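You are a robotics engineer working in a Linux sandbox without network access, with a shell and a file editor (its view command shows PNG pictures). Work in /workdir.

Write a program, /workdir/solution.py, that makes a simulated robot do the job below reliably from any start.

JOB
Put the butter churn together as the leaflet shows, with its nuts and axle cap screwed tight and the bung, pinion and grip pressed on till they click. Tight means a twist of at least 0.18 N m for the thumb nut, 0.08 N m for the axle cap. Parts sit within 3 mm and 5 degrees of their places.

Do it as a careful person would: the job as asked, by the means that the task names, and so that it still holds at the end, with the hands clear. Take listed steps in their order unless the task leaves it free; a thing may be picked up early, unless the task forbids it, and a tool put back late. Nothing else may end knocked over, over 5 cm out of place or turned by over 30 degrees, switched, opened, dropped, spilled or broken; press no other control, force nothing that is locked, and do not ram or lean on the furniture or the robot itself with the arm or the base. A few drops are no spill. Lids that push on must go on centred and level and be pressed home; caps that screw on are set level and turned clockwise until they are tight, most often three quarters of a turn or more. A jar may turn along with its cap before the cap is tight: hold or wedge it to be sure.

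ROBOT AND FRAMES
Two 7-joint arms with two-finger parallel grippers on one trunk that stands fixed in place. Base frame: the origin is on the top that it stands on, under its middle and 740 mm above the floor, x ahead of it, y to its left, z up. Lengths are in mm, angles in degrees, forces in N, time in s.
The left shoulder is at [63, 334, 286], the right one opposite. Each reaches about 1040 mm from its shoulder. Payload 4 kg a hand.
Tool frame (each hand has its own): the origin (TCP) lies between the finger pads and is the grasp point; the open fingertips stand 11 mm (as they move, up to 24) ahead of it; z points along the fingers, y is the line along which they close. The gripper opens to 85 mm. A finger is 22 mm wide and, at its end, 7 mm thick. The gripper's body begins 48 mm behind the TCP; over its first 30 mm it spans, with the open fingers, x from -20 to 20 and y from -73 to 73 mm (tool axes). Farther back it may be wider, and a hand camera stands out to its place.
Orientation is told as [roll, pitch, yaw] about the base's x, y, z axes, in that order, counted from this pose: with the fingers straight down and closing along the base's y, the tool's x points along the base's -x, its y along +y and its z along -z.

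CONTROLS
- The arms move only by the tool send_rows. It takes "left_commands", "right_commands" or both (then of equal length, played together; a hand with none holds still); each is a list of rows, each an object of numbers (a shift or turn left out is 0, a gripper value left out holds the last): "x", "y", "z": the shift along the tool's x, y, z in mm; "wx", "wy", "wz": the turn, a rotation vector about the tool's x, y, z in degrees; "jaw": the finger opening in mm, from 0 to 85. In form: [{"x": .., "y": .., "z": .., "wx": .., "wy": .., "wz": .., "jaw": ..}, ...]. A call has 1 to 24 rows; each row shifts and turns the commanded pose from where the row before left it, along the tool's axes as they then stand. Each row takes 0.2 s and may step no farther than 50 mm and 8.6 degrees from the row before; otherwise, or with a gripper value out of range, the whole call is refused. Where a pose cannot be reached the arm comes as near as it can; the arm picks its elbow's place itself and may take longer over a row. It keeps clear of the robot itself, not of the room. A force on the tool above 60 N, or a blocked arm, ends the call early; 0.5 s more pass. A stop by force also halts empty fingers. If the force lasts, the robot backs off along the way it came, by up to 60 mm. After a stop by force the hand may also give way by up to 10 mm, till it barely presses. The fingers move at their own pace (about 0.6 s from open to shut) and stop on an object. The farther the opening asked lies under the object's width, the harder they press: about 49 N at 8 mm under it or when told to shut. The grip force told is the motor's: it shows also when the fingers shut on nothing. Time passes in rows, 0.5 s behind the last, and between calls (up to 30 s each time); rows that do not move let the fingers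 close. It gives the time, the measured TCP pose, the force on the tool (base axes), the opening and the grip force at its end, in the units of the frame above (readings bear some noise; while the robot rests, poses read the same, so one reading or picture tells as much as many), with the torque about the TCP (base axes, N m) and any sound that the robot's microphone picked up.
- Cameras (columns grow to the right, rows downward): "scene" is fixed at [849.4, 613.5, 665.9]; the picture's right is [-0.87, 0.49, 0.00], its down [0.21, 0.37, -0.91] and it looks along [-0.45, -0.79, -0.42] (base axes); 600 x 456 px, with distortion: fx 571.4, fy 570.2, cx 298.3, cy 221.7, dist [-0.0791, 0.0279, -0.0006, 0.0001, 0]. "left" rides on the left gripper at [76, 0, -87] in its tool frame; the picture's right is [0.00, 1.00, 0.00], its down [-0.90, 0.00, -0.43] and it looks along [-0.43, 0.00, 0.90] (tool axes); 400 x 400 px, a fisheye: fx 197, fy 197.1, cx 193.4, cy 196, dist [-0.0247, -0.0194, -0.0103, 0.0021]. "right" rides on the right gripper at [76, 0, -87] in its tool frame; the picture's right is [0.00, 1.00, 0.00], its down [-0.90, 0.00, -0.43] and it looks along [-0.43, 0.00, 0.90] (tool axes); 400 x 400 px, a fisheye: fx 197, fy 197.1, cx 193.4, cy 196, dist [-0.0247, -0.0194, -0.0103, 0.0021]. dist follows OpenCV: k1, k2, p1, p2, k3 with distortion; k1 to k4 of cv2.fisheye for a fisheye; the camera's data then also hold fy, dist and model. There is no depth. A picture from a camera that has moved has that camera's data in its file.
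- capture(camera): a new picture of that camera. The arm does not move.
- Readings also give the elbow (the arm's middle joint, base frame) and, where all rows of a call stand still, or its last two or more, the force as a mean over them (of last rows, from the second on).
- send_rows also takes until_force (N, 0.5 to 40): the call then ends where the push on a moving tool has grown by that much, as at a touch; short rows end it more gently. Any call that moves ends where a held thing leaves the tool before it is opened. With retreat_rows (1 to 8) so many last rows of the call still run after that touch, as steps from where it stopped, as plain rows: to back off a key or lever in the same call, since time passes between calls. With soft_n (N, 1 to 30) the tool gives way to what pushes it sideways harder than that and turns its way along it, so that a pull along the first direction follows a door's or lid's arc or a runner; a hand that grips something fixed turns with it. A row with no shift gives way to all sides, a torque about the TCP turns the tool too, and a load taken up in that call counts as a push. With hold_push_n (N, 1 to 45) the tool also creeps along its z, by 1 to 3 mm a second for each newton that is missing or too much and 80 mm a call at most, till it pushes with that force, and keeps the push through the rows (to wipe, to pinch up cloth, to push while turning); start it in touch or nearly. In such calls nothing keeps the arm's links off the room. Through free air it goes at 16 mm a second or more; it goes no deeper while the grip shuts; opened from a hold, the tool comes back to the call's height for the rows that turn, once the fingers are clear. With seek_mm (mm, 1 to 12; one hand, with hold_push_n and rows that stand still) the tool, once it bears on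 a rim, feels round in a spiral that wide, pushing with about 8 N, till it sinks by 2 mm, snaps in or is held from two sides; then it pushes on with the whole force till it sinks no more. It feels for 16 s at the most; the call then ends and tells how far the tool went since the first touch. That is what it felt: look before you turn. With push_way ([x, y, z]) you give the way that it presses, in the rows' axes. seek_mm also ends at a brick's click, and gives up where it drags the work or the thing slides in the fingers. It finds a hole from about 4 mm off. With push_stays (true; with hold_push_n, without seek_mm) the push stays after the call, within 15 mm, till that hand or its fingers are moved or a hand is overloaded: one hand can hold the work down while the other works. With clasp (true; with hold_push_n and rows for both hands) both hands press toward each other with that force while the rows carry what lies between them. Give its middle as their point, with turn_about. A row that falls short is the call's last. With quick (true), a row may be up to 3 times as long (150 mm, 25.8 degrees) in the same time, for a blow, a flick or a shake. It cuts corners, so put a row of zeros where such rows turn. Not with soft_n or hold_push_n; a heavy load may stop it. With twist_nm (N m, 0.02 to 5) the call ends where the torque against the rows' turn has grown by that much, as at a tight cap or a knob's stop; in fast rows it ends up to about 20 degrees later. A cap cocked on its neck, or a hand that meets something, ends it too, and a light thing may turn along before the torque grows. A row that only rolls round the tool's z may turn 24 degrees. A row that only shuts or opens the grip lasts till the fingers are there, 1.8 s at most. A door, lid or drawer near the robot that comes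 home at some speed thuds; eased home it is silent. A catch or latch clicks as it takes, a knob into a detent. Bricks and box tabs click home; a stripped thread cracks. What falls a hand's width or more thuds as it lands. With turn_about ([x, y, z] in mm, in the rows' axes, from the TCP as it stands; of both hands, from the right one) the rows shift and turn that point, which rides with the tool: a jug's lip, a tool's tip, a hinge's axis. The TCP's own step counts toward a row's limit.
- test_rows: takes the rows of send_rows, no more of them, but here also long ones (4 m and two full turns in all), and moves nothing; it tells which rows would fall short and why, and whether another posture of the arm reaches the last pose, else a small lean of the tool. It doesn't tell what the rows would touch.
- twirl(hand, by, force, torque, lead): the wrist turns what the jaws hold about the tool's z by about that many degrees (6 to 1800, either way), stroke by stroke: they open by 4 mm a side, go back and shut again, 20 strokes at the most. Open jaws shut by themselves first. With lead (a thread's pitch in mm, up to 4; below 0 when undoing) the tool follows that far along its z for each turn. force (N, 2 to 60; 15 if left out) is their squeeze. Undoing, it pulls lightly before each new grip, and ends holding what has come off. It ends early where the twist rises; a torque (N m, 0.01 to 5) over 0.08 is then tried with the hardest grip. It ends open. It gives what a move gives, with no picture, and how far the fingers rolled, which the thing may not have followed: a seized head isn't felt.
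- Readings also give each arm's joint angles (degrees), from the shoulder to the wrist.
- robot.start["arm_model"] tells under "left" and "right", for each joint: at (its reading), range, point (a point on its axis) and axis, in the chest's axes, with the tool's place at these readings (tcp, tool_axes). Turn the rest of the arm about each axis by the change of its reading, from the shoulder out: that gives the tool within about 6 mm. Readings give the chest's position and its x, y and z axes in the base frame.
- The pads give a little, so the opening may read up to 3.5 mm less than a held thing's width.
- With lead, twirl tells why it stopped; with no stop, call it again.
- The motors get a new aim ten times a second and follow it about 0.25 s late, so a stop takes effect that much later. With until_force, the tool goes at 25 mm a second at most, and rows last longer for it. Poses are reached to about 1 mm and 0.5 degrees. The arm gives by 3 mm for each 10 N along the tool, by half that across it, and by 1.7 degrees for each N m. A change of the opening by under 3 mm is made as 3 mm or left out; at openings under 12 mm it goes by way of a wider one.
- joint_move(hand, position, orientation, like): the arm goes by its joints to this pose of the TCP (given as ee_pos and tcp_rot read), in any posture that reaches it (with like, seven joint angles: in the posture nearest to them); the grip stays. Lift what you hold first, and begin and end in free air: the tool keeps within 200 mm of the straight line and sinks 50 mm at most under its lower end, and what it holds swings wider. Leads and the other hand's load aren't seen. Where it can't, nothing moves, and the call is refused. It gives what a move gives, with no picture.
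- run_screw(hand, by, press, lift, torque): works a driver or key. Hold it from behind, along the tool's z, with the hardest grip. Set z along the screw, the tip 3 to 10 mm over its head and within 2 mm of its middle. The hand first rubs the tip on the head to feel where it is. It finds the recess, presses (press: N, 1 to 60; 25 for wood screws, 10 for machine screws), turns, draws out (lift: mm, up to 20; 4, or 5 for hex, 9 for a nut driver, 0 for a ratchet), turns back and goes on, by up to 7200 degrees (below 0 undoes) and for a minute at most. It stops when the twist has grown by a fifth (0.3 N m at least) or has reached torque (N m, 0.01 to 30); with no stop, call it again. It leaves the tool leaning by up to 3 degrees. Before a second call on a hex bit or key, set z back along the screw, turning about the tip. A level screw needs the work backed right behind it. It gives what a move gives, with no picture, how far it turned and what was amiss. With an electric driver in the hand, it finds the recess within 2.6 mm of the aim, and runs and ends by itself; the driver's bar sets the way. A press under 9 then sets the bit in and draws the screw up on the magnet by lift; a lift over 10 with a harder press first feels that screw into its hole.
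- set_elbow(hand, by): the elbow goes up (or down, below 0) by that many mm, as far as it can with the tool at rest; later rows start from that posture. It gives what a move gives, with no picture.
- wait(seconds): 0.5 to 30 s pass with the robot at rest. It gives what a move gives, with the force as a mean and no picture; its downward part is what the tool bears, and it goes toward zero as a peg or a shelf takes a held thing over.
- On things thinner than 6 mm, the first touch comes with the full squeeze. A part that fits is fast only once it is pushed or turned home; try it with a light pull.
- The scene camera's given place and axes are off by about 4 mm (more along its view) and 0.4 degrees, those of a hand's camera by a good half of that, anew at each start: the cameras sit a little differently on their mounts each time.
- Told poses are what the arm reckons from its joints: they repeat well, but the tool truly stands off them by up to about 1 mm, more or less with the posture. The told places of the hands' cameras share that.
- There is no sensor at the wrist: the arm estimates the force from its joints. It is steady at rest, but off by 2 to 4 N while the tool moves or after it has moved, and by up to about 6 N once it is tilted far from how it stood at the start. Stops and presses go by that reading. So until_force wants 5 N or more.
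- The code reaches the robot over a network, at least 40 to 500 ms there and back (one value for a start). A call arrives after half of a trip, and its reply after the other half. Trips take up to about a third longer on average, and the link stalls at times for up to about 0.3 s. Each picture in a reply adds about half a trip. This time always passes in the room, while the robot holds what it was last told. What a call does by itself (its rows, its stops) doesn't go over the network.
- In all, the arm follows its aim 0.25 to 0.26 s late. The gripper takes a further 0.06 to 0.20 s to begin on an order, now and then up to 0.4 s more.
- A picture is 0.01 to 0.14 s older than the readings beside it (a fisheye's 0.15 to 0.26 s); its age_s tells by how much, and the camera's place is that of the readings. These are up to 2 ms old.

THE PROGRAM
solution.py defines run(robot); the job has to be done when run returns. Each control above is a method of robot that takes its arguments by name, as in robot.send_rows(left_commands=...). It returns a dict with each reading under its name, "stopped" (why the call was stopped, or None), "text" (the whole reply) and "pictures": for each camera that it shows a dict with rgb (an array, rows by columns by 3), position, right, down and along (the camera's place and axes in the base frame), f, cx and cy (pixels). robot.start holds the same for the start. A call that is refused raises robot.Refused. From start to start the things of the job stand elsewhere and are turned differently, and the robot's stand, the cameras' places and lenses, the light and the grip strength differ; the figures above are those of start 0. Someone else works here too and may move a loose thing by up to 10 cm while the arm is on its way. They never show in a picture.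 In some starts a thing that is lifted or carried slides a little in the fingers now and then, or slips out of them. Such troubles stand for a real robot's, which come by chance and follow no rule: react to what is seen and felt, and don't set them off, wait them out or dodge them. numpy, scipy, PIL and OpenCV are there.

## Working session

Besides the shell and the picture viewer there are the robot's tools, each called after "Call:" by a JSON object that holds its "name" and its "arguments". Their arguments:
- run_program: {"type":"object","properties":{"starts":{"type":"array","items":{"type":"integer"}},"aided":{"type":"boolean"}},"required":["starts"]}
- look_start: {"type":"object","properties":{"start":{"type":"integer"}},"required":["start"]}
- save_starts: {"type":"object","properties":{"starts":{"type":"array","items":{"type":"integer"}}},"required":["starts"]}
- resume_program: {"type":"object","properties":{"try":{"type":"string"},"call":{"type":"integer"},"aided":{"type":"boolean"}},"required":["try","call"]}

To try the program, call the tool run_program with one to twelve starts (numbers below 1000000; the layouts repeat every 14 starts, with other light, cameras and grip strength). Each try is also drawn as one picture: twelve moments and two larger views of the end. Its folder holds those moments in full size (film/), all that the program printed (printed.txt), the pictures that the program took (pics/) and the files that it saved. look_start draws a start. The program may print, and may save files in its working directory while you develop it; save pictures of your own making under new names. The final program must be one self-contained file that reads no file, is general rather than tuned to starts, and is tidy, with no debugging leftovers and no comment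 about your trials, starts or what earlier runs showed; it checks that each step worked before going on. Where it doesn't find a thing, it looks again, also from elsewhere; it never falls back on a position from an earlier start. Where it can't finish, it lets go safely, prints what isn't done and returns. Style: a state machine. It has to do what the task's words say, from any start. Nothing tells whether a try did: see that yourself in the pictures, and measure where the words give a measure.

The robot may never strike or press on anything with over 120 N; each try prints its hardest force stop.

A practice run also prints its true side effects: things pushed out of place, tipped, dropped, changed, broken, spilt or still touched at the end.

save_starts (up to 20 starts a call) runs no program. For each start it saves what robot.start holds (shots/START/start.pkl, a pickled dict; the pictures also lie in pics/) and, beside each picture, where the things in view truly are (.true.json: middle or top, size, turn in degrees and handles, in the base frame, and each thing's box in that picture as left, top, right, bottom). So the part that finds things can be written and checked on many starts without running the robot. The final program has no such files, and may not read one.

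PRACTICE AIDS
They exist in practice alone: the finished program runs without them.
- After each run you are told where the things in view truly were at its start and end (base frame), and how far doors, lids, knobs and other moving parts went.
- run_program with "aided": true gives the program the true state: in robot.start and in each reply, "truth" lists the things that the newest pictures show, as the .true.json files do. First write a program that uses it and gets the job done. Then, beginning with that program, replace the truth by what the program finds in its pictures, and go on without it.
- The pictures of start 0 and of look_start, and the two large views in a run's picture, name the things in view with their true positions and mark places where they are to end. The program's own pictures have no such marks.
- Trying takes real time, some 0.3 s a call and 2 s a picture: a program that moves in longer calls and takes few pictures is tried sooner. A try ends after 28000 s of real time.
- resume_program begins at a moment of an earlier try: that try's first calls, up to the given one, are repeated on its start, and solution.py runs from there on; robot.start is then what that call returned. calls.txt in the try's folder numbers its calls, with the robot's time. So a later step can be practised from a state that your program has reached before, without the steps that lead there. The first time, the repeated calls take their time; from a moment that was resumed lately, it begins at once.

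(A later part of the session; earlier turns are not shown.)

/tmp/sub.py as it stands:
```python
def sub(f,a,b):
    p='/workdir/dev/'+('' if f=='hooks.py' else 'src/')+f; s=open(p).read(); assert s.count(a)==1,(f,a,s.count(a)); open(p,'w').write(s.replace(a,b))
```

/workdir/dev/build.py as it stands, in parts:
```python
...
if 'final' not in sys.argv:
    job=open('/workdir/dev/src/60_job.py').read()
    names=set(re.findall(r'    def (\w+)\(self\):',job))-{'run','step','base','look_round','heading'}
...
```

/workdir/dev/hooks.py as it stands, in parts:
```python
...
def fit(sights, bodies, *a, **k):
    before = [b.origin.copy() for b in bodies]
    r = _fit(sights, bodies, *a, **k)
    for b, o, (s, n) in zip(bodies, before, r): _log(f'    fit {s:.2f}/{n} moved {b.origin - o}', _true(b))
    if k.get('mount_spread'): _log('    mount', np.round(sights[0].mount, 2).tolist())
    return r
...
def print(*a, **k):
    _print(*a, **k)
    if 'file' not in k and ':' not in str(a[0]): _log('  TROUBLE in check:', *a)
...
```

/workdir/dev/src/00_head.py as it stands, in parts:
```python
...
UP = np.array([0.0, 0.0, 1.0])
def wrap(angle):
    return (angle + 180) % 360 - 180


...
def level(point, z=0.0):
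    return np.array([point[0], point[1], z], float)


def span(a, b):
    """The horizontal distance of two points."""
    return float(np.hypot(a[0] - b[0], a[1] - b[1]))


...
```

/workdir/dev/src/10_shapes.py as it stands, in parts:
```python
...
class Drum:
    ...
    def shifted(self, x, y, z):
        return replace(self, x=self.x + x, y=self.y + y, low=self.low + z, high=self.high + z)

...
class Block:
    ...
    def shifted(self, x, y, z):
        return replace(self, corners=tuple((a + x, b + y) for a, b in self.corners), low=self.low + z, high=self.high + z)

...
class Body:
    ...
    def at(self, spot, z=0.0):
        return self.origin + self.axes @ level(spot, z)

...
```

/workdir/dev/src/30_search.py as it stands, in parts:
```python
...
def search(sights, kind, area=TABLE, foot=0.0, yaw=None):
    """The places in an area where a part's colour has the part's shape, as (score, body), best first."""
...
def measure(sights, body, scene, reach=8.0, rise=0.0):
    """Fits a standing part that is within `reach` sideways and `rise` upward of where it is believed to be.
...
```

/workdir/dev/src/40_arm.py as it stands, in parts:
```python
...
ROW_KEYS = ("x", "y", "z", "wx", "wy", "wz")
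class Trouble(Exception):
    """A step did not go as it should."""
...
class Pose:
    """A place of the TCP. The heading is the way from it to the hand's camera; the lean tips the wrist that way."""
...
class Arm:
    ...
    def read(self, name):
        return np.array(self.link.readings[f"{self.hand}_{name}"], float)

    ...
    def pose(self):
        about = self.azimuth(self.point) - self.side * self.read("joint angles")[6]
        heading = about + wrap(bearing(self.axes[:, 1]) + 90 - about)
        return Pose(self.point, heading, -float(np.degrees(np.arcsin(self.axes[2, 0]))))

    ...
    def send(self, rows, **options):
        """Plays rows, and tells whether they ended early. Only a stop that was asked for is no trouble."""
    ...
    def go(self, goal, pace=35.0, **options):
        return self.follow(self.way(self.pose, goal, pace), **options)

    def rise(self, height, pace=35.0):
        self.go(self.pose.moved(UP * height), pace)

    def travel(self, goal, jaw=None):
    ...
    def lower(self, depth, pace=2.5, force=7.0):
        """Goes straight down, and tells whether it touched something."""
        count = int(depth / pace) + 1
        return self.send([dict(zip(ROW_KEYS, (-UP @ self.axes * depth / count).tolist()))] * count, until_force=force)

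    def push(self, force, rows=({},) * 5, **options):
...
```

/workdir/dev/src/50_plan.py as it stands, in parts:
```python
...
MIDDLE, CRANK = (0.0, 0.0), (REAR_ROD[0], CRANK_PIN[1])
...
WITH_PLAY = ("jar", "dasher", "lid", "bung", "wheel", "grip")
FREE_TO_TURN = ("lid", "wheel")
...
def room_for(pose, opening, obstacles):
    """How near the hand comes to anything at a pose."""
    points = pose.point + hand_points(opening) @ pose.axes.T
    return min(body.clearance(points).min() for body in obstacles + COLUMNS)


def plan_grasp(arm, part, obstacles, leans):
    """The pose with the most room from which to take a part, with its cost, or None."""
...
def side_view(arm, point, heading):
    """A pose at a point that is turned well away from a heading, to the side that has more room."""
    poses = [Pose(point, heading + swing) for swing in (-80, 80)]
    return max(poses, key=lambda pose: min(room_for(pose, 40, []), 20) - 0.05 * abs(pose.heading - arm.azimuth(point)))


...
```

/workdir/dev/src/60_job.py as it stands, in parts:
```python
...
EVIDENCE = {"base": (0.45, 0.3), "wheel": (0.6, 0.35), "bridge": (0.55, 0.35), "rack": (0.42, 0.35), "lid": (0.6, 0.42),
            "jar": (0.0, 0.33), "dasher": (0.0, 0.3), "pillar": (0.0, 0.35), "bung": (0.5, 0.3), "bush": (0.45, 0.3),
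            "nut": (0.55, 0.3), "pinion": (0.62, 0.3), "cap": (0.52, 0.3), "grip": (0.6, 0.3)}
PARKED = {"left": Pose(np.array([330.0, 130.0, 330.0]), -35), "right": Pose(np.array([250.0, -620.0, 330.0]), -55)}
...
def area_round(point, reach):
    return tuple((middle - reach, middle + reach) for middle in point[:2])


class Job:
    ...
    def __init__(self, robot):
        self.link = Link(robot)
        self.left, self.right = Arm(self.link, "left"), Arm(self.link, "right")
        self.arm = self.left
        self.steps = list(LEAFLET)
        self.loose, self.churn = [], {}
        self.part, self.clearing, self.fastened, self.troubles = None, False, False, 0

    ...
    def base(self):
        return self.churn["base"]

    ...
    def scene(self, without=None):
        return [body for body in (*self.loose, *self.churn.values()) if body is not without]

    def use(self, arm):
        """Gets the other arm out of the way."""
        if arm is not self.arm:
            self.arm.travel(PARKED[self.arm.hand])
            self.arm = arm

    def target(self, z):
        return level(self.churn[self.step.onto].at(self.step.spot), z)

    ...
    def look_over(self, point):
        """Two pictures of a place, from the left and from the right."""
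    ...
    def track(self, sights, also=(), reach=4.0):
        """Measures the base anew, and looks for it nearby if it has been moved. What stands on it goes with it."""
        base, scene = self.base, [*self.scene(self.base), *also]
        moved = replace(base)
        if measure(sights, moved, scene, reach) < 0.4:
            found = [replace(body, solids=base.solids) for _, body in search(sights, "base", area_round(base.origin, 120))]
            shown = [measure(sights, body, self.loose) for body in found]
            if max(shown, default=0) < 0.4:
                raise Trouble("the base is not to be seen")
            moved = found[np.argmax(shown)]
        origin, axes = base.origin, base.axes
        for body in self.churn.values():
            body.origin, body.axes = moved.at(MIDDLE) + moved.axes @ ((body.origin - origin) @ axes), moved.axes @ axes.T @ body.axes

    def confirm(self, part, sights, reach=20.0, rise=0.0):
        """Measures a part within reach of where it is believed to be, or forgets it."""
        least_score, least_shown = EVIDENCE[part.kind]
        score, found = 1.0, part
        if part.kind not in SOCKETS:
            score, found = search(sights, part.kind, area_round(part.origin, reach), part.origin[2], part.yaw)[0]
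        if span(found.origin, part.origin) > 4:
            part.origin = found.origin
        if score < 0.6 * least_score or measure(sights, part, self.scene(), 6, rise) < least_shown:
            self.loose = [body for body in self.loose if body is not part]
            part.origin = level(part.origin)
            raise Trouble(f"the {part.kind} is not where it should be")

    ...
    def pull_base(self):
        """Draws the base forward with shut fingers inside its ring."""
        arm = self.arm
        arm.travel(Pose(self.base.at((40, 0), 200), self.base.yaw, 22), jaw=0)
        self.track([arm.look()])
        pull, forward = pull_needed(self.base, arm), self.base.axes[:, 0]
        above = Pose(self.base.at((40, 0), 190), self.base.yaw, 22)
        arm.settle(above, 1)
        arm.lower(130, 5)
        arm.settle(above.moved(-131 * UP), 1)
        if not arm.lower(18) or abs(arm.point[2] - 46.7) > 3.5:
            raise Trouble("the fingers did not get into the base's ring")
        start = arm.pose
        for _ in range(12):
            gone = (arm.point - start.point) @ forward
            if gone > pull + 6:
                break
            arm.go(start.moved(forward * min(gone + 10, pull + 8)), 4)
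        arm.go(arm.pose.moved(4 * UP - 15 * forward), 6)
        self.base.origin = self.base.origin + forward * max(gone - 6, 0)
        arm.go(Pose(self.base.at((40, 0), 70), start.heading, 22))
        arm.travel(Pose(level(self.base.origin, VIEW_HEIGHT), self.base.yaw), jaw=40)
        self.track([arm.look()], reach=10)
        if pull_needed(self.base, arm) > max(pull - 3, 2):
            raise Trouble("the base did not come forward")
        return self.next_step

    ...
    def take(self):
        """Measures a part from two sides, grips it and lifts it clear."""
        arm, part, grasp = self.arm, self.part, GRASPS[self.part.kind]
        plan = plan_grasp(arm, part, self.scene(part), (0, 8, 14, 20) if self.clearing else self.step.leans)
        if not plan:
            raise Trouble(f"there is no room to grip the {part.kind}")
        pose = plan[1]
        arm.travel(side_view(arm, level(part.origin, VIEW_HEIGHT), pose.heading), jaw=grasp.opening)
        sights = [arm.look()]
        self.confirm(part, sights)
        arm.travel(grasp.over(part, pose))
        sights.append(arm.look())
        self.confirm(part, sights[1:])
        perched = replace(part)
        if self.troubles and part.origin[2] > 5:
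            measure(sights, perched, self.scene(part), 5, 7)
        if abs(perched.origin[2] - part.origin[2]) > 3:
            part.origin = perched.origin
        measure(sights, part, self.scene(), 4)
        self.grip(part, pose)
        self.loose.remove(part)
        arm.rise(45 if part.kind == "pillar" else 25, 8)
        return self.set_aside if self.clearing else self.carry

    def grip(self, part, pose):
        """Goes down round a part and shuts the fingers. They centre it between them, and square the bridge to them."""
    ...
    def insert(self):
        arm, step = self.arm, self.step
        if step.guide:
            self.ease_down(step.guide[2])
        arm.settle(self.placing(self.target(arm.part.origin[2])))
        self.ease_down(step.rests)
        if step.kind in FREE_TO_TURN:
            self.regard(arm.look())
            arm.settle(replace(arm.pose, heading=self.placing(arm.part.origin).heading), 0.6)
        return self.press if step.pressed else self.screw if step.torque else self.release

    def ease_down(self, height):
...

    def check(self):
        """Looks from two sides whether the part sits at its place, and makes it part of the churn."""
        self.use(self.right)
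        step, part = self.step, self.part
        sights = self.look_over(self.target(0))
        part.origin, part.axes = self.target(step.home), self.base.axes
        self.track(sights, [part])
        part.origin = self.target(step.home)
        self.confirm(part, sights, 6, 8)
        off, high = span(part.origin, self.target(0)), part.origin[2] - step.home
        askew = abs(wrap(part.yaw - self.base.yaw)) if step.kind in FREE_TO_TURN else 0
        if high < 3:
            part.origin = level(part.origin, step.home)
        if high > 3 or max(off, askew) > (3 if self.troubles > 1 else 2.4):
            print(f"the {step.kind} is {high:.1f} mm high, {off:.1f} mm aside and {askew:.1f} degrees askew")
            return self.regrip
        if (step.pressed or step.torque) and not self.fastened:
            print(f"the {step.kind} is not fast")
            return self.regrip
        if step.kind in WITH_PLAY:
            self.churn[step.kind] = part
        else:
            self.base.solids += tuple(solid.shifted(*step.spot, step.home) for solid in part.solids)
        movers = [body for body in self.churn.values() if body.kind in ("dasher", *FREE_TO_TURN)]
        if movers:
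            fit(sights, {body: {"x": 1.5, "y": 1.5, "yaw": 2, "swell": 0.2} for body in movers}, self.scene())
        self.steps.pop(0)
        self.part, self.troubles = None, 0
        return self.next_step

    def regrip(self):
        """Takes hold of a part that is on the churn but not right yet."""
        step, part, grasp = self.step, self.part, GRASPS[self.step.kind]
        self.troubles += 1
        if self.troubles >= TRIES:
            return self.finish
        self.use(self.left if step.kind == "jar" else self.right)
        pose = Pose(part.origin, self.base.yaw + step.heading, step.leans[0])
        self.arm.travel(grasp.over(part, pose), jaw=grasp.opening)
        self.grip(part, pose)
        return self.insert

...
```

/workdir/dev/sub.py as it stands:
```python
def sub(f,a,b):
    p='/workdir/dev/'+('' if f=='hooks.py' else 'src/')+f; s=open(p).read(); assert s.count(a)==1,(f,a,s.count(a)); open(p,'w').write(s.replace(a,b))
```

```bash
cd /workdir; dev/D 019_start14 '^make_room' '^recover jar t=[0-9]*' 190 | head -40; echo ......; dev/D 019_start14 '^take jar' '^recover' 190 | head -30
```

```text
make_room jar t=36.5
pull_base jar t=36.5
 . 40.8 4 [270.3 -387.1 239.9] h0.2 l21.9 F[-0.4 -0.8 1.4] w0.0
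 . 42.0 3 [269.2 -388.3 199.8] h0.7 l22.3 F[-1.2 0.1 1.4] w0.0
 . 42.9 1 [269.2 -388.5 200.1] h0.7 l22.2 F[-1.3 -0.1 1.2] w0.0
 look #6 
 fit 0.78/729 moved [-0.3 -0. 0.] base [228.7 -387.9 0.] y0.4 ERR [-1.3 -1.1 0.] dy-0.6
 . 43.9 1 [268.7 -387.8 190.] h0.7 l21.9 F[-1.7 -0.4 0.4] w0.0
 . 49.3 24 uf: 7.0 [268.7 -387.5 72.9] h0.4 l21.9 F[-1.3 -0.1 1.4] w0.0
 . 50.5 3 uf: 7.0 [268.7 -387.5 58.8] h0.4 l21.9 F[-0.7 0.3 0.8] w0.0
 . 52.8 8 uf: 7.0 [269.3 -387.1 46.4] h0.4 l21.8 F[-0.4 1.1 1.4] w0.0 @ 8 
 . 54.1 3 [275.8 -387.1 46.7] h0.4 l22.3 F[-5.6 -0.2 2.8] w0.0
 . 55.3 3 [276.2 -387.1 46.8] h0.6 l23.1 F[-19.1 -0.7 7.] w0.0
 . 56.5 3 [287.1 -386.8 49.] h0.3 l22.2 F[-18.5 -0.2 10.6] w0.0
 . 57.7 3 [290.8 -386.9 48.6] h0.3 l22.2 F[-25.6 0.5 18.3] w0.0
 . 58.7 2 [293.1 -387. 48.8] h0.4 l22.1 F[-27.6 2.2 23.7] w0.0
 . 59.5 1 [293.2 -387. 48.8] h0.3 l22.3 F[-25.9 1.5 25.6] w0.0
 . 60.3 1 [293.2 -386.9 48.7] h0.4 l22.4 F[-25.4 4.2 31.] w0.0
 . 61.1 1 [292.9 -387.8 47.3] h0.3 l22.2 F[-24.9 3.9 30.7] w0.0
 . 62.0 1 [292.8 -387.7 47.1] h0.4 l22.2 F[-25.5 2.6 30.1] w0.0
 . 62.8 1 [292.9 -387.7 47.1] h0.4 l22.3 F[-26.8 3.7 30.4] w0.0
 . 63.6 1 [292.8 -387.7 47.1] h0.4 l22.1 F[-26.9 3.1 29.2] w0.0
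 . 64.9 1 [292.9 -387.4 46.9] h0.3 l22.7 F[-0.9 -0.2 1.6] w0.0 stops so far: 1 @ 1 the arm was blocked (hand on something outside); the commanded pose is now the measured one
 TROUBLE in pull_base: @ 1 the arm was blocked (hand on something outside); the commanded pose is now the measured one
recover jar t=64.9
make_room jar t=89.0
pull_base jar t=89.0
 . 91.9 9 [268.4 -387.7 239.1] h0.4 l22.4 F[-1. 0.4 1.4] w0.0 stops so far: 1
 . 93.1 3 [268.9 -387.2 199.6] h0.6 l22.2 F[-0.4 1.2 1.1] w0.0 stops so far: 1
 . 93.9 1 [268.9 -387.1 200.1] h0.6 l22.0 F[-0.1 0.8 1.2] w0.0 stops so far: 1
 look #12 
 fit 0.49/774 moved [6.9 0.2 0.] base [239.1 -387.7 0.] y-1.1 ERR [-7.9 -0.7 0.] dy-1.1
 . 94.9 1 [279.4 -389.3 190.1] h-1.4 l21.8 F[-1.9 -0.5 1.] w0.0 stops so far: 1
 . 100.3 24 uf: 7.0 [279.3 -389. 73.9] h-1.3 l21.8 F[-1.8 0.3 0.8] w0.0 stops so far: 1
 . 101.6 3 uf: 7.0 [279.2 -389.1 59.4] h-1.3 l21.7 F[-0.5 1.7 1.4] w0.0 stops so far: 1
 . 103.8 8 uf: 7.0 [279.1 -389.4 46.3] h-1.3 l21.7 F[-1.5 0.7 1.5] w0.0 stops so far: 1 @ 8 
 . 105.0 3 [289.5 -389.6 46.4] h-1.3 l22.0 F[-1.8 -0.1 1.] w0.0 stops so far: 1
 . 106.0 2 [292.3 -389.9 46.7] h-1.4 l22.3 F[-8.6 -1.1 2.7] w0.0 stops so far: 1
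 . 106.8 1 [292.2 -389.8 46.5] h-1.3 l22.0 F[-13.1 0.1 6.] w0.0 stops so far: 1
 . 107.6 1 [292.4 -389.8 46.6] h-1.3 l22.5 F[-18.1 -2.7 7.3] w0.0 stops so far: 1
......
take jar t=131.7
 . 137.6 24 [125.9 -202.9 248.2] h-128.0 l-0.1 F[1.2 2. 0.7] w24.9 stops so far: 1
 . 139.2 5 [114.2 -217.5 240.6] h-164.3 l-0.5 F[0.6 0. 2.] w24.9 stops so far: 1
 . 140.2 2 [113.8 -217.8 240.8] h-164.1 l0.2 F[-0.1 -0.4 1.8] w24.9 stops so far: 1
 . 141.0 1 [113.8 -217.8 240.9] h-164.2 l0.2 F[-0.1 -0.4 1.6] w24.9 stops so far: 1
 look #17 
 search jar [1.41@112,-218]
 fit 0.41/270 moved [0. -0.2 0.] jar [112.3 -217.8 0.] y0.0 ERR [-0.7 0.2 0.]
 . 142.8 12 [126.3 -217.3 240.5] h-142.0 l0.0 F[-0.5 -0.9 0.8] w24.9 left hand out of reach, approached as far as the arm can: row 5 (row 5: the arm would meet the other arm; short by 4.0 mm
 . 143.7 13 [126.2 -217.2 240.7] h-142.1 l0.0 F[-0.4 -1. 0.7] w24.9 left hand out of reach, approached as far as the arm can: row 1 (row 1: the arm would meet the other arm; short by 4.0 mm 
 . 144.5 1 [126.2 -217.2 240.6] h-142.1 l0.0 F[-0.4 -1. 0.7] w24.9 stops so far: 1
 look #18 
 search jar [1.41@112,-218]
 fit 0.45/250 moved [-0.1 -0.8 0.] jar [111.4 -218.6 0.] y0.0 ERR [-1.6 -0.6 0.]
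 fit 0.42/520 moved [-0.1 -0. 0.] jar [111.8 -218.1 0.] y0.0 ERR [-1.2 -0.1 0.]
 . 145.5 8 [126.2 -217.2 240.6] h-142.1 l0.0 F[-0.3 -0.9 0.7] w24.9 left hand out of reach, approached as far as the arm can: row 1 (row 1: the arm would meet the other arm; short by 14.0 mm
 . 146.3 8 [126.2 -217.2 240.7] h-142.1 l0.0 F[-0.5 -0.9 0.6] w24.9 left hand out of reach, approached as far as the arm can: row 1 (row 1: the arm would meet the other arm; short by 14.0 mm
 . 147.2 8 [126.2 -217.2 240.6] h-142.1 l0.0 F[-0.4 -0.9 0.8] w24.9 left hand out of reach, approached as far as the arm can: row 1 (row 1: the arm would meet the other arm; short by 14.0 mm
 . 148.0 8 [126.2 -217.2 240.7] h-142.1 l0.0 F[-0.4 -0.9 0.5] w24.9 left hand out of reach, approached as far as the arm can: row 1 (row 1: the arm would meet the other arm; short by 14.0 mm
 . 148.8 8 [126.2 -217.2 240.7] h-142.1 l0.0 F[-0.4 -0.9 0.7] w24.9 left hand out of reach, approached as far as the arm can: row 1 (row 1: the arm would meet the other arm; short by 14.0 mm
 . 149.6 8 [126.2 -217.2 240.6] h-142.1 l0.0 F[-0.5 -0.9 0.6] w24.9 left hand out of reach, approached as far as the arm can: row 1 (row 1: the arm would meet the other arm; short by 14.0 mm
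 . 150.4 8 [126.2 -217.2 240.7] h-142.1 l0.0 F[-0.4 -1. 0.8] w24.9 left hand out of reach, approached as far as the arm can: row 1 (row 1: the arm would meet the other arm; short by 14.0 mm 
 TROUBLE in take: the left hand does not get to [158. -214. 136.]
recover jar t=150.4
take jar t=202.7
 . 207.1 19 [109.7 -217.5 240.5] h-165.0 l0.1 F[1.2 2.3 0.3] w24.9 stops so far: 1
 . 208.1 2 [111.9 -218.2 240.] h-164.5 l-0.4 F[0.3 -1.3 1.7] w24.9 stops so far: 1
 . 208.9 1 [111.8 -218.2 239.6] h-164.5 l-0.4 F[0.5 -1.4 1.5] w24.9 stops so far: 1
 look #26 
 search jar [1.42@112,-218]
```

```bash
cd /workdir && dev/S 019_start17 | sed -n '/^take bush/,$p' | head -50 | cut -c1-150; dev/S 019_start17 | grep -A6 '^check' | grep -v 'look #' | grep -v '^--' | cut -c1-130 | head -70
```

```text
take bush t=565.5
 look #57 
 search bush ['0.94@419,-383']
 fit 0.54/42 moved [-0.3 -0. 0.] bush [418.1 -384.9 0.] y0.0 ERR [340.1 245.1 -11.]
 look #58 
 search bush ['0.00@422,-373', '0.00@398,-379', '0.00@402,-397', '-0.00@420,-405']
 TROUBLE in take: the bush is not where it should be
recover bush t=576.6
find bush t=580.1
 look #59 
 TRUTH bearing bush [78.0, -630.0, 20.0] [11.0, 29.0] yaw 89.0 tilt 0
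 look #60 
 TRUTH bearing bush [78.0, -630.0, 20.0] [11.0, 29.0] yaw 89.0 tilt 0
 search bush ['0.92@442,-297', '0.58@388,-493', '0.02@302,-281', '0.01@334,-259']
 search bush ['0.45@78,-630', '0.20@48,-548', '0.20@48,-598', '0.17@68,-498']
 fit 0.63/82 moved [-0.2 0.6 0.] bush [441.8 -297.3 0.] y0.0 ERR [363.8 332.7 -11.]
 search nut ['0.86@440,-295', '0.53@388,-493', '0.02@330,-257', '0.01@306,-423']
 look #61 
 TRUTH bearing bush [78.0, -630.0, 20.0] [11.0, 29.0] yaw 89.0 tilt 0
 look #62 
 TRUTH bearing bush [78.0, -630.0, 20.0] [11.0, 29.0] yaw 89.0 tilt 0
 look #63 
 TRUTH bearing bush [78.0, -630.0, 20.0] [11.0, 29.0] yaw 89.0 tilt 0
 look #64 
 TRUTH bearing bush [78.0, -630.0, 20.0] [11.0, 29.0] yaw 89.0 tilt 0
 look #65 
 TRUTH bearing bush [78.0, -630.0, 20.0] [11.0, 29.0] yaw 89.0 tilt 0
 fit 0.82/894 moved [0.1 -0.3 0.] rack [52.2 -576.4 0.] y-0.5
 search nut ['0.84@386,-501', '0.82@440,-295', '0.65@74,-635', '0.11@30,-661']
next_step bush t=611.9
take bush t=611.9
 look #66 
 search bush ['0.89@442,-295']
 fit 0.64/43 moved [0.1 -0.1 0.] bush [442. -298.2 0.] y0.0 ERR [364. 331.8 -11.]
 look #67 
 search bush ['0.72@442,-298']
 fit 0.47/87 moved [0.6 -0.1 0.] bush [442.5 -298.2 0.] y0.0 ERR [364.5 331.8 -11.]
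 fit 0.50/130 moved [-0.3 0.1 0.] bush [442.2 -298.2 0.] y0.0 ERR [364.2 331.8 -11.]
 TROUBLE in take: the fingers read 0.0 mm on the bush
recover bush t=628.6
find bush t=632.5
 look #68 
 TRUTH bearing bush [78.0, -630.0, 20.0] [11.0, 29.0] yaw 89.0 tilt 0
 look #69 
 TRUTH bearing bush [78.0, -630.0, 20.0] [11.0, 29.0] yaw 89.0 tilt 0
 search nut ['0.77@442,-298', '0.01@324,-200', '0.01@326,-274', '0.01@348,-242']
 look #70 
 TRUTH bearing bush [78.0, -630.0, 20.0] [11.0, 29.0] yaw 89.0 tilt 0
 look #71 
 TRUTH bearing bush [78.0, -630.0, 20.0] [11.0, 29.0] yaw 89.0 tilt 0
check jar t=126.0
 fit 0.71/1007 moved [-0.1 -0.3 0.] base [254.1 -391.9 0.] y-4.9 ERR [0.1 0. 0.] dy0.1
 search jar ['1.22@254,-390']
 fit 0.58/312 moved [0.8 0.3 -5.] jar [254.8 -393. 14.] y-4.9 ERR [0.8 -1. -6.]
next_step dasher t=142.0
check dasher t=182.1
 fit 0.73/987 moved [0.1 -0. 0.] base [254.2 -391.9 0.] y-4.9 ERR [0.2 -0. 0.] dy0.1
 fit 0.72/86 moved [0.1 -0.2 -6.7] dasher [254.3 -393.2 17.3] y-4.8 ERR [-0.7 -0.2 -8.7]
 fit 0.72/90 moved [0.1 0.1 0.] dasher [254.5 -393.2 26.] y-4.8 ERR [-0.5 -0.2 0.]
next_step lid t=191.8
check lid t=258.2
 fit 0.79/710 moved [0. 0.2 0.] base [254. -391.9 0.] y-4.9 ERR [0.1 0. 0.] dy0.1
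 search lid ['0.83@255,-393']
 fit 0.79/616 moved [0.3 -0.2 0.9] lid [254.3 -393.2 108.9] y-2.5 ERR [-0.7 -0.2 -0.1] dy-0.5
 TROUBLE in check: the lid is -0.1 mm high, 0.5 mm aside and 2.4 degrees askew
check lid t=285.7
 fit 0.79/707 moved [0.1 0. 0.] base [254.1 -391.8 0.] y-4.9 ERR [0.2 0. 0.] dy0.1
 search lid ['0.83@255,-393']
 fit 0.77/616 moved [-0.2 -0.2 -0.4] lid [254.7 -393.3 108.6] y-4.1 ERR [-0.3 -0.3 -0.4] dy-0.1
 fit 0.83/54 moved [0.4 0.4 0.] dasher [254.8 -392.8 26.] y-4.8 ERR [-0.2 -0.8 -0.]
check bung t=334.2
 fit 0.83/868 moved [-0. -0. 0.] base [254. -391.8 0.] y-4.8 ERR [0. 0. 0.] dy0.2
 search bung ['0.99@283,-395']
 fit 0.75/99 moved [0.3 0.1 -0.3] bung [283.3 -395.3 120.7] y-4.9 ERR [-0.7 -0.3 -1.3]
 fit 0.90/59 moved [-0.6 -0.2 0.] dasher [254.1 -393. 26.] y-4.7 ERR [0.1 0. -0.]
check pillar t=391.0
 fit 0.76/703 moved [0.3 0.2 0.] base [254.1 -391.7 0.] y-4.7 ERR [0.1 0.2 0.] dy0.3
 fit 0.61/135 moved [-0.4 -0.1 -1.] pillar [188.7 -386.4 18.] y-4.8 ERR [-0.3 -0.4 -2.]
 fit 0.72/50 moved [-0.5 -0.1 0.] dasher [253.6 -392.9 26.] y-4.6 ERR [-0.4 0.1 -0.]
 fit 0.76/544 moved [-0.2 -0.3 0.] lid [253.2 -393.4 109.] y-4.6 ERR [0.2 -0.4 -0.] dy-0.6
check pillar t=444.4
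 fit 0.78/893 moved [-0.3 -0. 0.] base [253.8 -392.1 0.] y-4.8 ERR [-0.1 -0.2 0.] dy0.2
 fit 0.64/145 moved [-0.1 0.1 -1.4] pillar [294.8 -332.8 16.6] y-4.5 ERR [-0.2 0.2 -3.4]
 fit 0.81/61 moved [0.2 -0.1 0.] dasher [253.6 -393.4 26.] y-4.7 ERR [-0.4 -0.4 -0.]
 fit 0.75/512 moved [0.1 -0. 0.] lid [253.1 -393.8 109.] y-5.4 ERR [0.1 -0.8 -0.] dy-1.4
check pillar t=506.4
 fit 0.74/845 moved [-0.1 -0.1 0.] base [254.1 -392. 0.] y-4.9 ERR [0.1 -0.1 0.] dy0.1
 fit 0.70/148 moved [0.1 0.3 -0.7] pillar [284. -456.9 19.3] y-4.4 ERR [0. -0.9 -0.7]
 fit 0.84/62 moved [-0.2 0. 0.] dasher [253.7 -393.4 26.] y-4.8 ERR [-0.3 -0.4 -0.]
 fit 0.74/470 moved [0. 0.2 0.] lid [253.3 -393.6 109.] y-2.2 ERR [0.3 -0.6 -0.] dy1.8
check bridge t=555.6
 fit 0.85/527 moved [-0.1 -0. 0.] base [253.9 -391.8 0.] y-5.0 ERR [-0.1 0.1 0.] dy0.0
 search bridge ['0.87@254,-392']
 fit 0.67/866 moved [-0.4 -0.1 -0.] bridge [254.3 -391.9 140.] y-4.8 ERR [-0.7 0.4 -0.] dy0.2
 fit 0.80/39 moved [0.2 -0.2 0.] dasher [253.6 -393.4 26.] y-4.9 ERR [-0.4 -0.4 -0.]
```

```bash
cd /workdir && dev/D 019_start17 '^aim lid' '^next_step bung' 170 | head -48; grep -c . runs/019_start17/calls.txt; ls -l --time-style=full-iso runs/019_start17/solution.py runs/019_start17/log.txt | cut -c30-
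```

```text
aim lid t=215.4
 . 216.2 1 [254.8 -393.4 234.8] h-4.8 l-0.3 F[-0.7 -0.6 -0.6] w23.9
 look #24 lid [254.9 -393.5 196.8] y-5.0 ERR [-0.1 0.5 0.8] dy-1.0
 fit 0.88/410 moved [-0.2 -0.2 0.] base [254. -392.1 0.] y-4.7 ERR [0.1 -0.2 0.] dy0.3
 fit 0.54/429 moved [-0.2 0. 0.] lid [254.7 -393.5 196.8] y-5.5 ERR [-0.3 0.5 0.8] dy-1.5
 . 217.6 2 [255.1 -393.1 222.] h-3.7 l0.3 F[0.9 -1.5 -1.] w23.9
 . 218.3 1 [254.9 -393.2 222.2] h-3.8 l0.3 F[1. -1.5 -0.8] w23.9
 . 219.1 1 [254.8 -393.2 222.] h-4.3 l-0.2 F[0.7 -0.8 -0.2] w23.9
insert lid t=219.1
 . 224.5 24 uf: 7.0 [254.2 -393.5 161.7] h-4.3 l-0.2 F[-0.9 0.2 -0.4] w23.9
 . 225.2 1 uf: 7.0 [254.2 -393.4 159.5] h-4.3 l-0.2 F[1.3 -0.6 0.2] w23.9
 . 226.0 1 [254.1 -393.4 159.3] h-4.3 l-0.2 F[1. -0.5 0.4] w23.9
 . 226.8 1 [255.2 -394. 158.9] h-3.8 l0.3 F[0.8 -0.9 -1.1] w23.9
 . 227.7 1 [255.5 -393.1 159.5] h-4.3 l0.1 F[0.4 -1.3 -2.9] w23.9
 . 228.4 1 [254.8 -392.5 159.3] h-4.1 l-0.3 F[1.3 -1.4 -2.4] w23.9
 . 229.2 1 [255.6 -393.7 160.3] h-4.0 l0.3 F[-1.3 -1.4 -1.8] w23.9
 . 230.0 1 [254.9 -393.4 159.6] h-4.1 l-0.3 F[0.4 -2.7 -1.1] w23.9
 . 231.8 7 uf: 7.0 [254.9 -393.2 149.7] h-4.2 l-0.2 F[-0.6 0.5 0.8] w23.9 @ 6 
 . 233.4 5 push: 8 [255.4 -393.2 149.2] h-4.0 l-0.3 F[0.4 1.7 5.5] w23.9
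 . 234.4 3 uf: 7.0 [255.8 -393. 149.] h-4.0 l-0.3 F[0.2 -0.5 -0.7] w23.9 @ 2 
 . 235.2 1 [255.4 -393.3 149.1] h-3.9 l-0.4 F[2.9 1.3 -0.2] w23.9
 look #25 lid [255.4 -393.2 111.1] y-4.6 ERR [-0.6 0.8 3.1] dy-0.6 TILT 3
 fit 0.42/408 moved [0.4 -0. 0.] lid [255.8 -393.2 111.1] y-4.0 ERR [-0.2 0.8 3.1] dy-0.0 TILT 3
 . 236.5 3 uf: 7.0 [255.6 -393.1 149.1] h-4.1 l-0.3 F[-0.5 -1.7 0.7] w23.9 @ 3 
 . 253.5 5 push: 8, seek_mm: 1.5 [255. -393.1 144.9] h-3.7 l0.0 F[2.9 1.6 2.9] w23.9 the right tool went since the first touch: [-0.5, 0.1, -4.2]
 . 254.3 1 [255.1 -393.1 144.9] h-3.7 l0.0 F[1.9 1.5 2.8] w23.9
 look #26 lid [255.2 -392.8 106.9] y-3.8 ERR [0.2 0.2 -2.1] dy-1.8
 fit 0.45/400 moved [-1.2 0.1 0.] lid [254. -392.8 106.9] y-4.4 ERR [-1. 0.2 -2.1] dy-2.4
release lid t=254.3
 . 256.3 1 [254.8 -393. 144.8] h-3.7 l0.0 F[2. -0.8 -1.5] w39.5
 . 258.2 7 [254.4 -393.6 239.4] h-3.7 l-0.1 F[-0.4 0.7 -0.2] w39.9
check lid t=258.2
 . 260.2 7 [255.1 -393.7 238.7] h37.0 l0.2 F[-0.5 -0.9 -0.2] w59.7
 . 261.2 2 [254.7 -392.5 240.9] h36.9 l0.2 F[0.3 -1.5 -0.6] w60.0
 . 261.9 1 [254.7 -392.5 240.8] h36.9 l0.2 F[0.2 -1.6 -0.7] w60.0
 look #27 
 . 265.8 16 [255.2 -393.3 238.9] h-73.2 l0.4 F[-0.1 -3.9 0.3] w59.7
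 . 266.8 2 [254.4 -393.2 240.3] h-72.6 l0.0 F[1.1 -1.5 -0.6] w60.0
 . 267.6 1 [254.4 -393.2 240.2] h-72.6 l0.1 F[1.1 -1.5 -0.5] w60.0
 look #28 
 fit 0.79/710 moved [0. 0.2 0.] base [254. -391.9 0.] y-4.9 ERR [0.1 0. 0.] dy0.1
 search lid [0.83@255,-393]
 fit 0.79/616 moved [0.3 -0.2 0.9] lid [254.3 -393.2 108.9] y-2.5 ERR [-0.7 -0.2 -0.1] dy-0.5
 TROUBLE in check: the lid is -0.1 mm high, 0.5 mm aside and 2.4 degrees askew
regrip lid t=267.6
 . 271.5 11 [254.4 -392.8 239.] h-2.7 l0.2 F[-0.7 -2.3 -2.7] w39.9
 . 272.9 4 [254.8 -394.3 174.2] h-2.3 l-0.2 F[-0.8 -1.7 -0.8] w39.9
 . 273.7 1 [254.2 -393.5 174.2] h-2.3 l0.2 F[-0.5 0.1 0.4] w39.9
562
8 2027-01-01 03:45:29.247922796 +0000 runs/019_start17/log.txt
6 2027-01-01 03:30:32.210504382 +0000 runs/019_start17/solution.py
```

```bash
cd /workdir && python3 - <<'E'
import sys; sys.path.insert(0,'/workdir/dev')
from sub import sub
sub('40_arm.py','''    def rise(self, height, pace=35.0):
        self.go(self.pose.moved(UP * height), pace)
''','''    def shift(self, vector, pace, **options):
        """Moves straight by a vector, and tells whether that ended early."""
        count = int(np.linalg.norm(vector) / pace) + 1
        return self.send([dict(zip(ROW_KEYS, (vector @ self.axes / count).tolist()))] * count, **options)

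    def rise(self, height, pace=35.0):
        self.shift(UP * height, pace)
''')
sub('40_arm.py','''        count = int(depth / pace) + 1
        return self.send([dict(zip(ROW_KEYS, (-UP @ self.axes * depth / count).tolist()))] * count, until_force=force)
''','''        return self.shift(-UP * depth, pace, until_force=force)
''')
sub('60_job.py','''        start = arm.pose
        for _ in range(12):
            gone = (arm.point - start.point) @ forward
            if gone > pull + 6:
                break
            arm.go(start.moved(forward * min(gone + 10, pull + 8)), 4)
        arm.go(arm.pose.moved(4 * UP - 15 * forward), 6)
        self.base.origin = self.base.origin + forward * max(gone - 6, 0)
        arm.go(Pose(self.base.at((40, 0), 70), start.heading, 22))
''','''        start, gone = arm.point, 0.0
        for _ in range(9):
            if gone < pull + 6:
                arm.shift(forward * min(10, pull + 9 - gone), 4)
                gone = (arm.point - start) @ forward
        self.base.origin = self.base.origin + forward * max(gone - 6, 0)
        arm.shift(4 * UP - 15 * forward, 6)
        arm.go(Pose(self.base.at((40, 0), 70), above.heading, 22))
''')
sub('60_job.py','''        moved = replace(base)
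        if measure(sights, moved, scene, reach) < 0.4:
            found = [replace(body, solids=base.solids) for _, body in search(sights, "base", area_round(base.origin, 120))]
            shown = [measure(sights, body, self.loose) for body in found]
            if max(shown, default=0) < 0.4:
                raise Trouble("the base is not to be seen")
            moved = found[np.argmax(shown)]
        origin, axes = base.origin, base.axes
        for body in self.churn.values():
            body.origin, body.axes = moved.at(MIDDLE) + moved.axes @ ((body.origin - origin) @ axes), moved.axes @ axes.T @ body.axes
''','''        found = [replace(base)]
        shown = [measure(sights, found[0], scene, reach)]
        if shown[0] < 0.6:
            found += [replace(body, solids=base.solids) for _, body in search(sights, "base", area_round(base.origin, 120))]
            shown += [measure(sights, body, scene) - 0.03 for body in found[1:]]
        if max(shown) < 0.4:
            raise Trouble("the base is not to be seen")
        moved, origin = found[np.argmax(shown)], base.origin
        turned = moved.axes @ base.axes.T
        for body in self.churn.values():
            body.origin, body.axes = moved.origin + turned @ (body.origin - origin), turned @ body.axes
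''')
sub('50_plan.py','min(room_for(pose, 40, []), 20) - 0.05 * abs','min(room_for(pose, 40, []), 80) - 0.1 * abs')
sub('60_job.py','''            "jar": (0.0, 0.33), "dasher": (0.0, 0.3), "pillar": (0.0, 0.35), "bung": (0.5, 0.3), "bush": (0.45, 0.3),
            "nut": (0.55, 0.3), "pinion": (0.62, 0.3), "cap": (0.52, 0.3), "grip": (0.6, 0.3)}''','''            "jar": (0.0, 0.33), "dasher": (0.0, 0.3), "pillar": (0.0, 0.35), "nut": (0.55, 0.3), "bush": (0.45, 0.3),
            "bung": (0.5, 0.3), "pinion": (0.62, 0.3), "cap": (0.52, 0.3), "grip": (0.6, 0.3)}''')
# a part is forgotten while it is being taken, so any trouble leads to a new search
sub('60_job.py','''        """Measures a part within reach of where it is believed to be, or forgets it."""''','''        """Measures a part that should be within reach of where it is believed to be."""''')
sub('60_job.py','''            self.loose = [body for body in self.loose if body is not part]
            part.origin = level(part.origin)
''','''            part.origin = level(part.origin)
''')
sub('60_job.py','''        plan = plan_grasp(arm, part, self.scene(part), (0, 8, 14, 20) if self.clearing else self.step.leans)
''','''        self.loose.remove(part)
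        plan = plan_grasp(arm, part, self.scene(), (0, 8, 14, 20) if self.clearing else self.step.leans)
''')
sub('60_job.py','measure(sights, perched, self.scene(part), 5, 7)','measure(sights, perched, self.scene(), 5, 7)')
sub('60_job.py','''        self.grip(part, pose)
        self.loose.remove(part)
''','''        self.grip(part, pose)
''')
s=open('/workdir/dev/src/60_job.py').read()
a=s.index('    def check(self):'); b=s.index('    def regrip(self):')
s=s[:a]+'''    def check(self):
        """Looks from two sides whether the part sits at its place, and makes it part of the churn."""
        self.use(self.right)
        step, part = self.step, self.part
        sights = self.look_over(self.target(0))
        part.origin, part.axes = self.target(step.home), self.base.axes
        self.track(sights, [part])
        part.origin = self.target(step.home)
        self.confirm(part, sights, 6, 0 if self.felt_home and not step.torque else 8)
        off, high = span(part.origin, self.target(0)), part.origin[2] - step.home
        askew = abs(wrap(part.yaw - self.base.yaw)) if step.kind in FREE_TO_TURN else 0
        if high < 3:
            part.origin = level(part.origin, step.home)
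        if not self.felt_home or high > 3 or max(off, askew) > (3 if self.troubles > 1 else 2.5):
            print(f"the {step.kind} is not right yet ({high:.1f} mm high, {off:.1f} mm aside, {askew:.1f} degrees askew)")
            return self.regrip
        if step.kind in WITH_PLAY:
            self.churn[step.kind] = part
        else:
            self.base.solids += tuple(solid.shifted(*step.spot, step.home) for solid in part.solids)
        movers = [body for body in self.churn.values() if body.kind in ("dasher", *FREE_TO_TURN)]
        if movers:
            fit(sights, {body: {"x": 1.5, "y": 1.5, "yaw": 2, "swell": 0.2} for body in movers}, self.scene())
        self.steps.pop(0)
        self.part, self.troubles = None, 0
        return self.next_step

'''+s[b:]
s=s.replace('self.fastened','self.felt_home')
open('/workdir/dev/src/60_job.py','w').write(s)
sub('60_job.py','''        return self.press if step.pressed else self.screw if step.torque else self.release
''','''        self.felt_home = not (step.pressed or step.torque)
        return self.press if step.pressed else self.screw if step.torque else self.release
''')
E
python3 dev/build.py
```

```text
1434 lines ['aim', 'carry', 'check', 'find', 'finish', 'insert', 'make_room', 'next_step', 'press', 'press_on_top', 'pull_base', 'recover', 'regrip', 'release', 'screw', 'set_aside', 'survey', 'take', 'thread_jar']
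```

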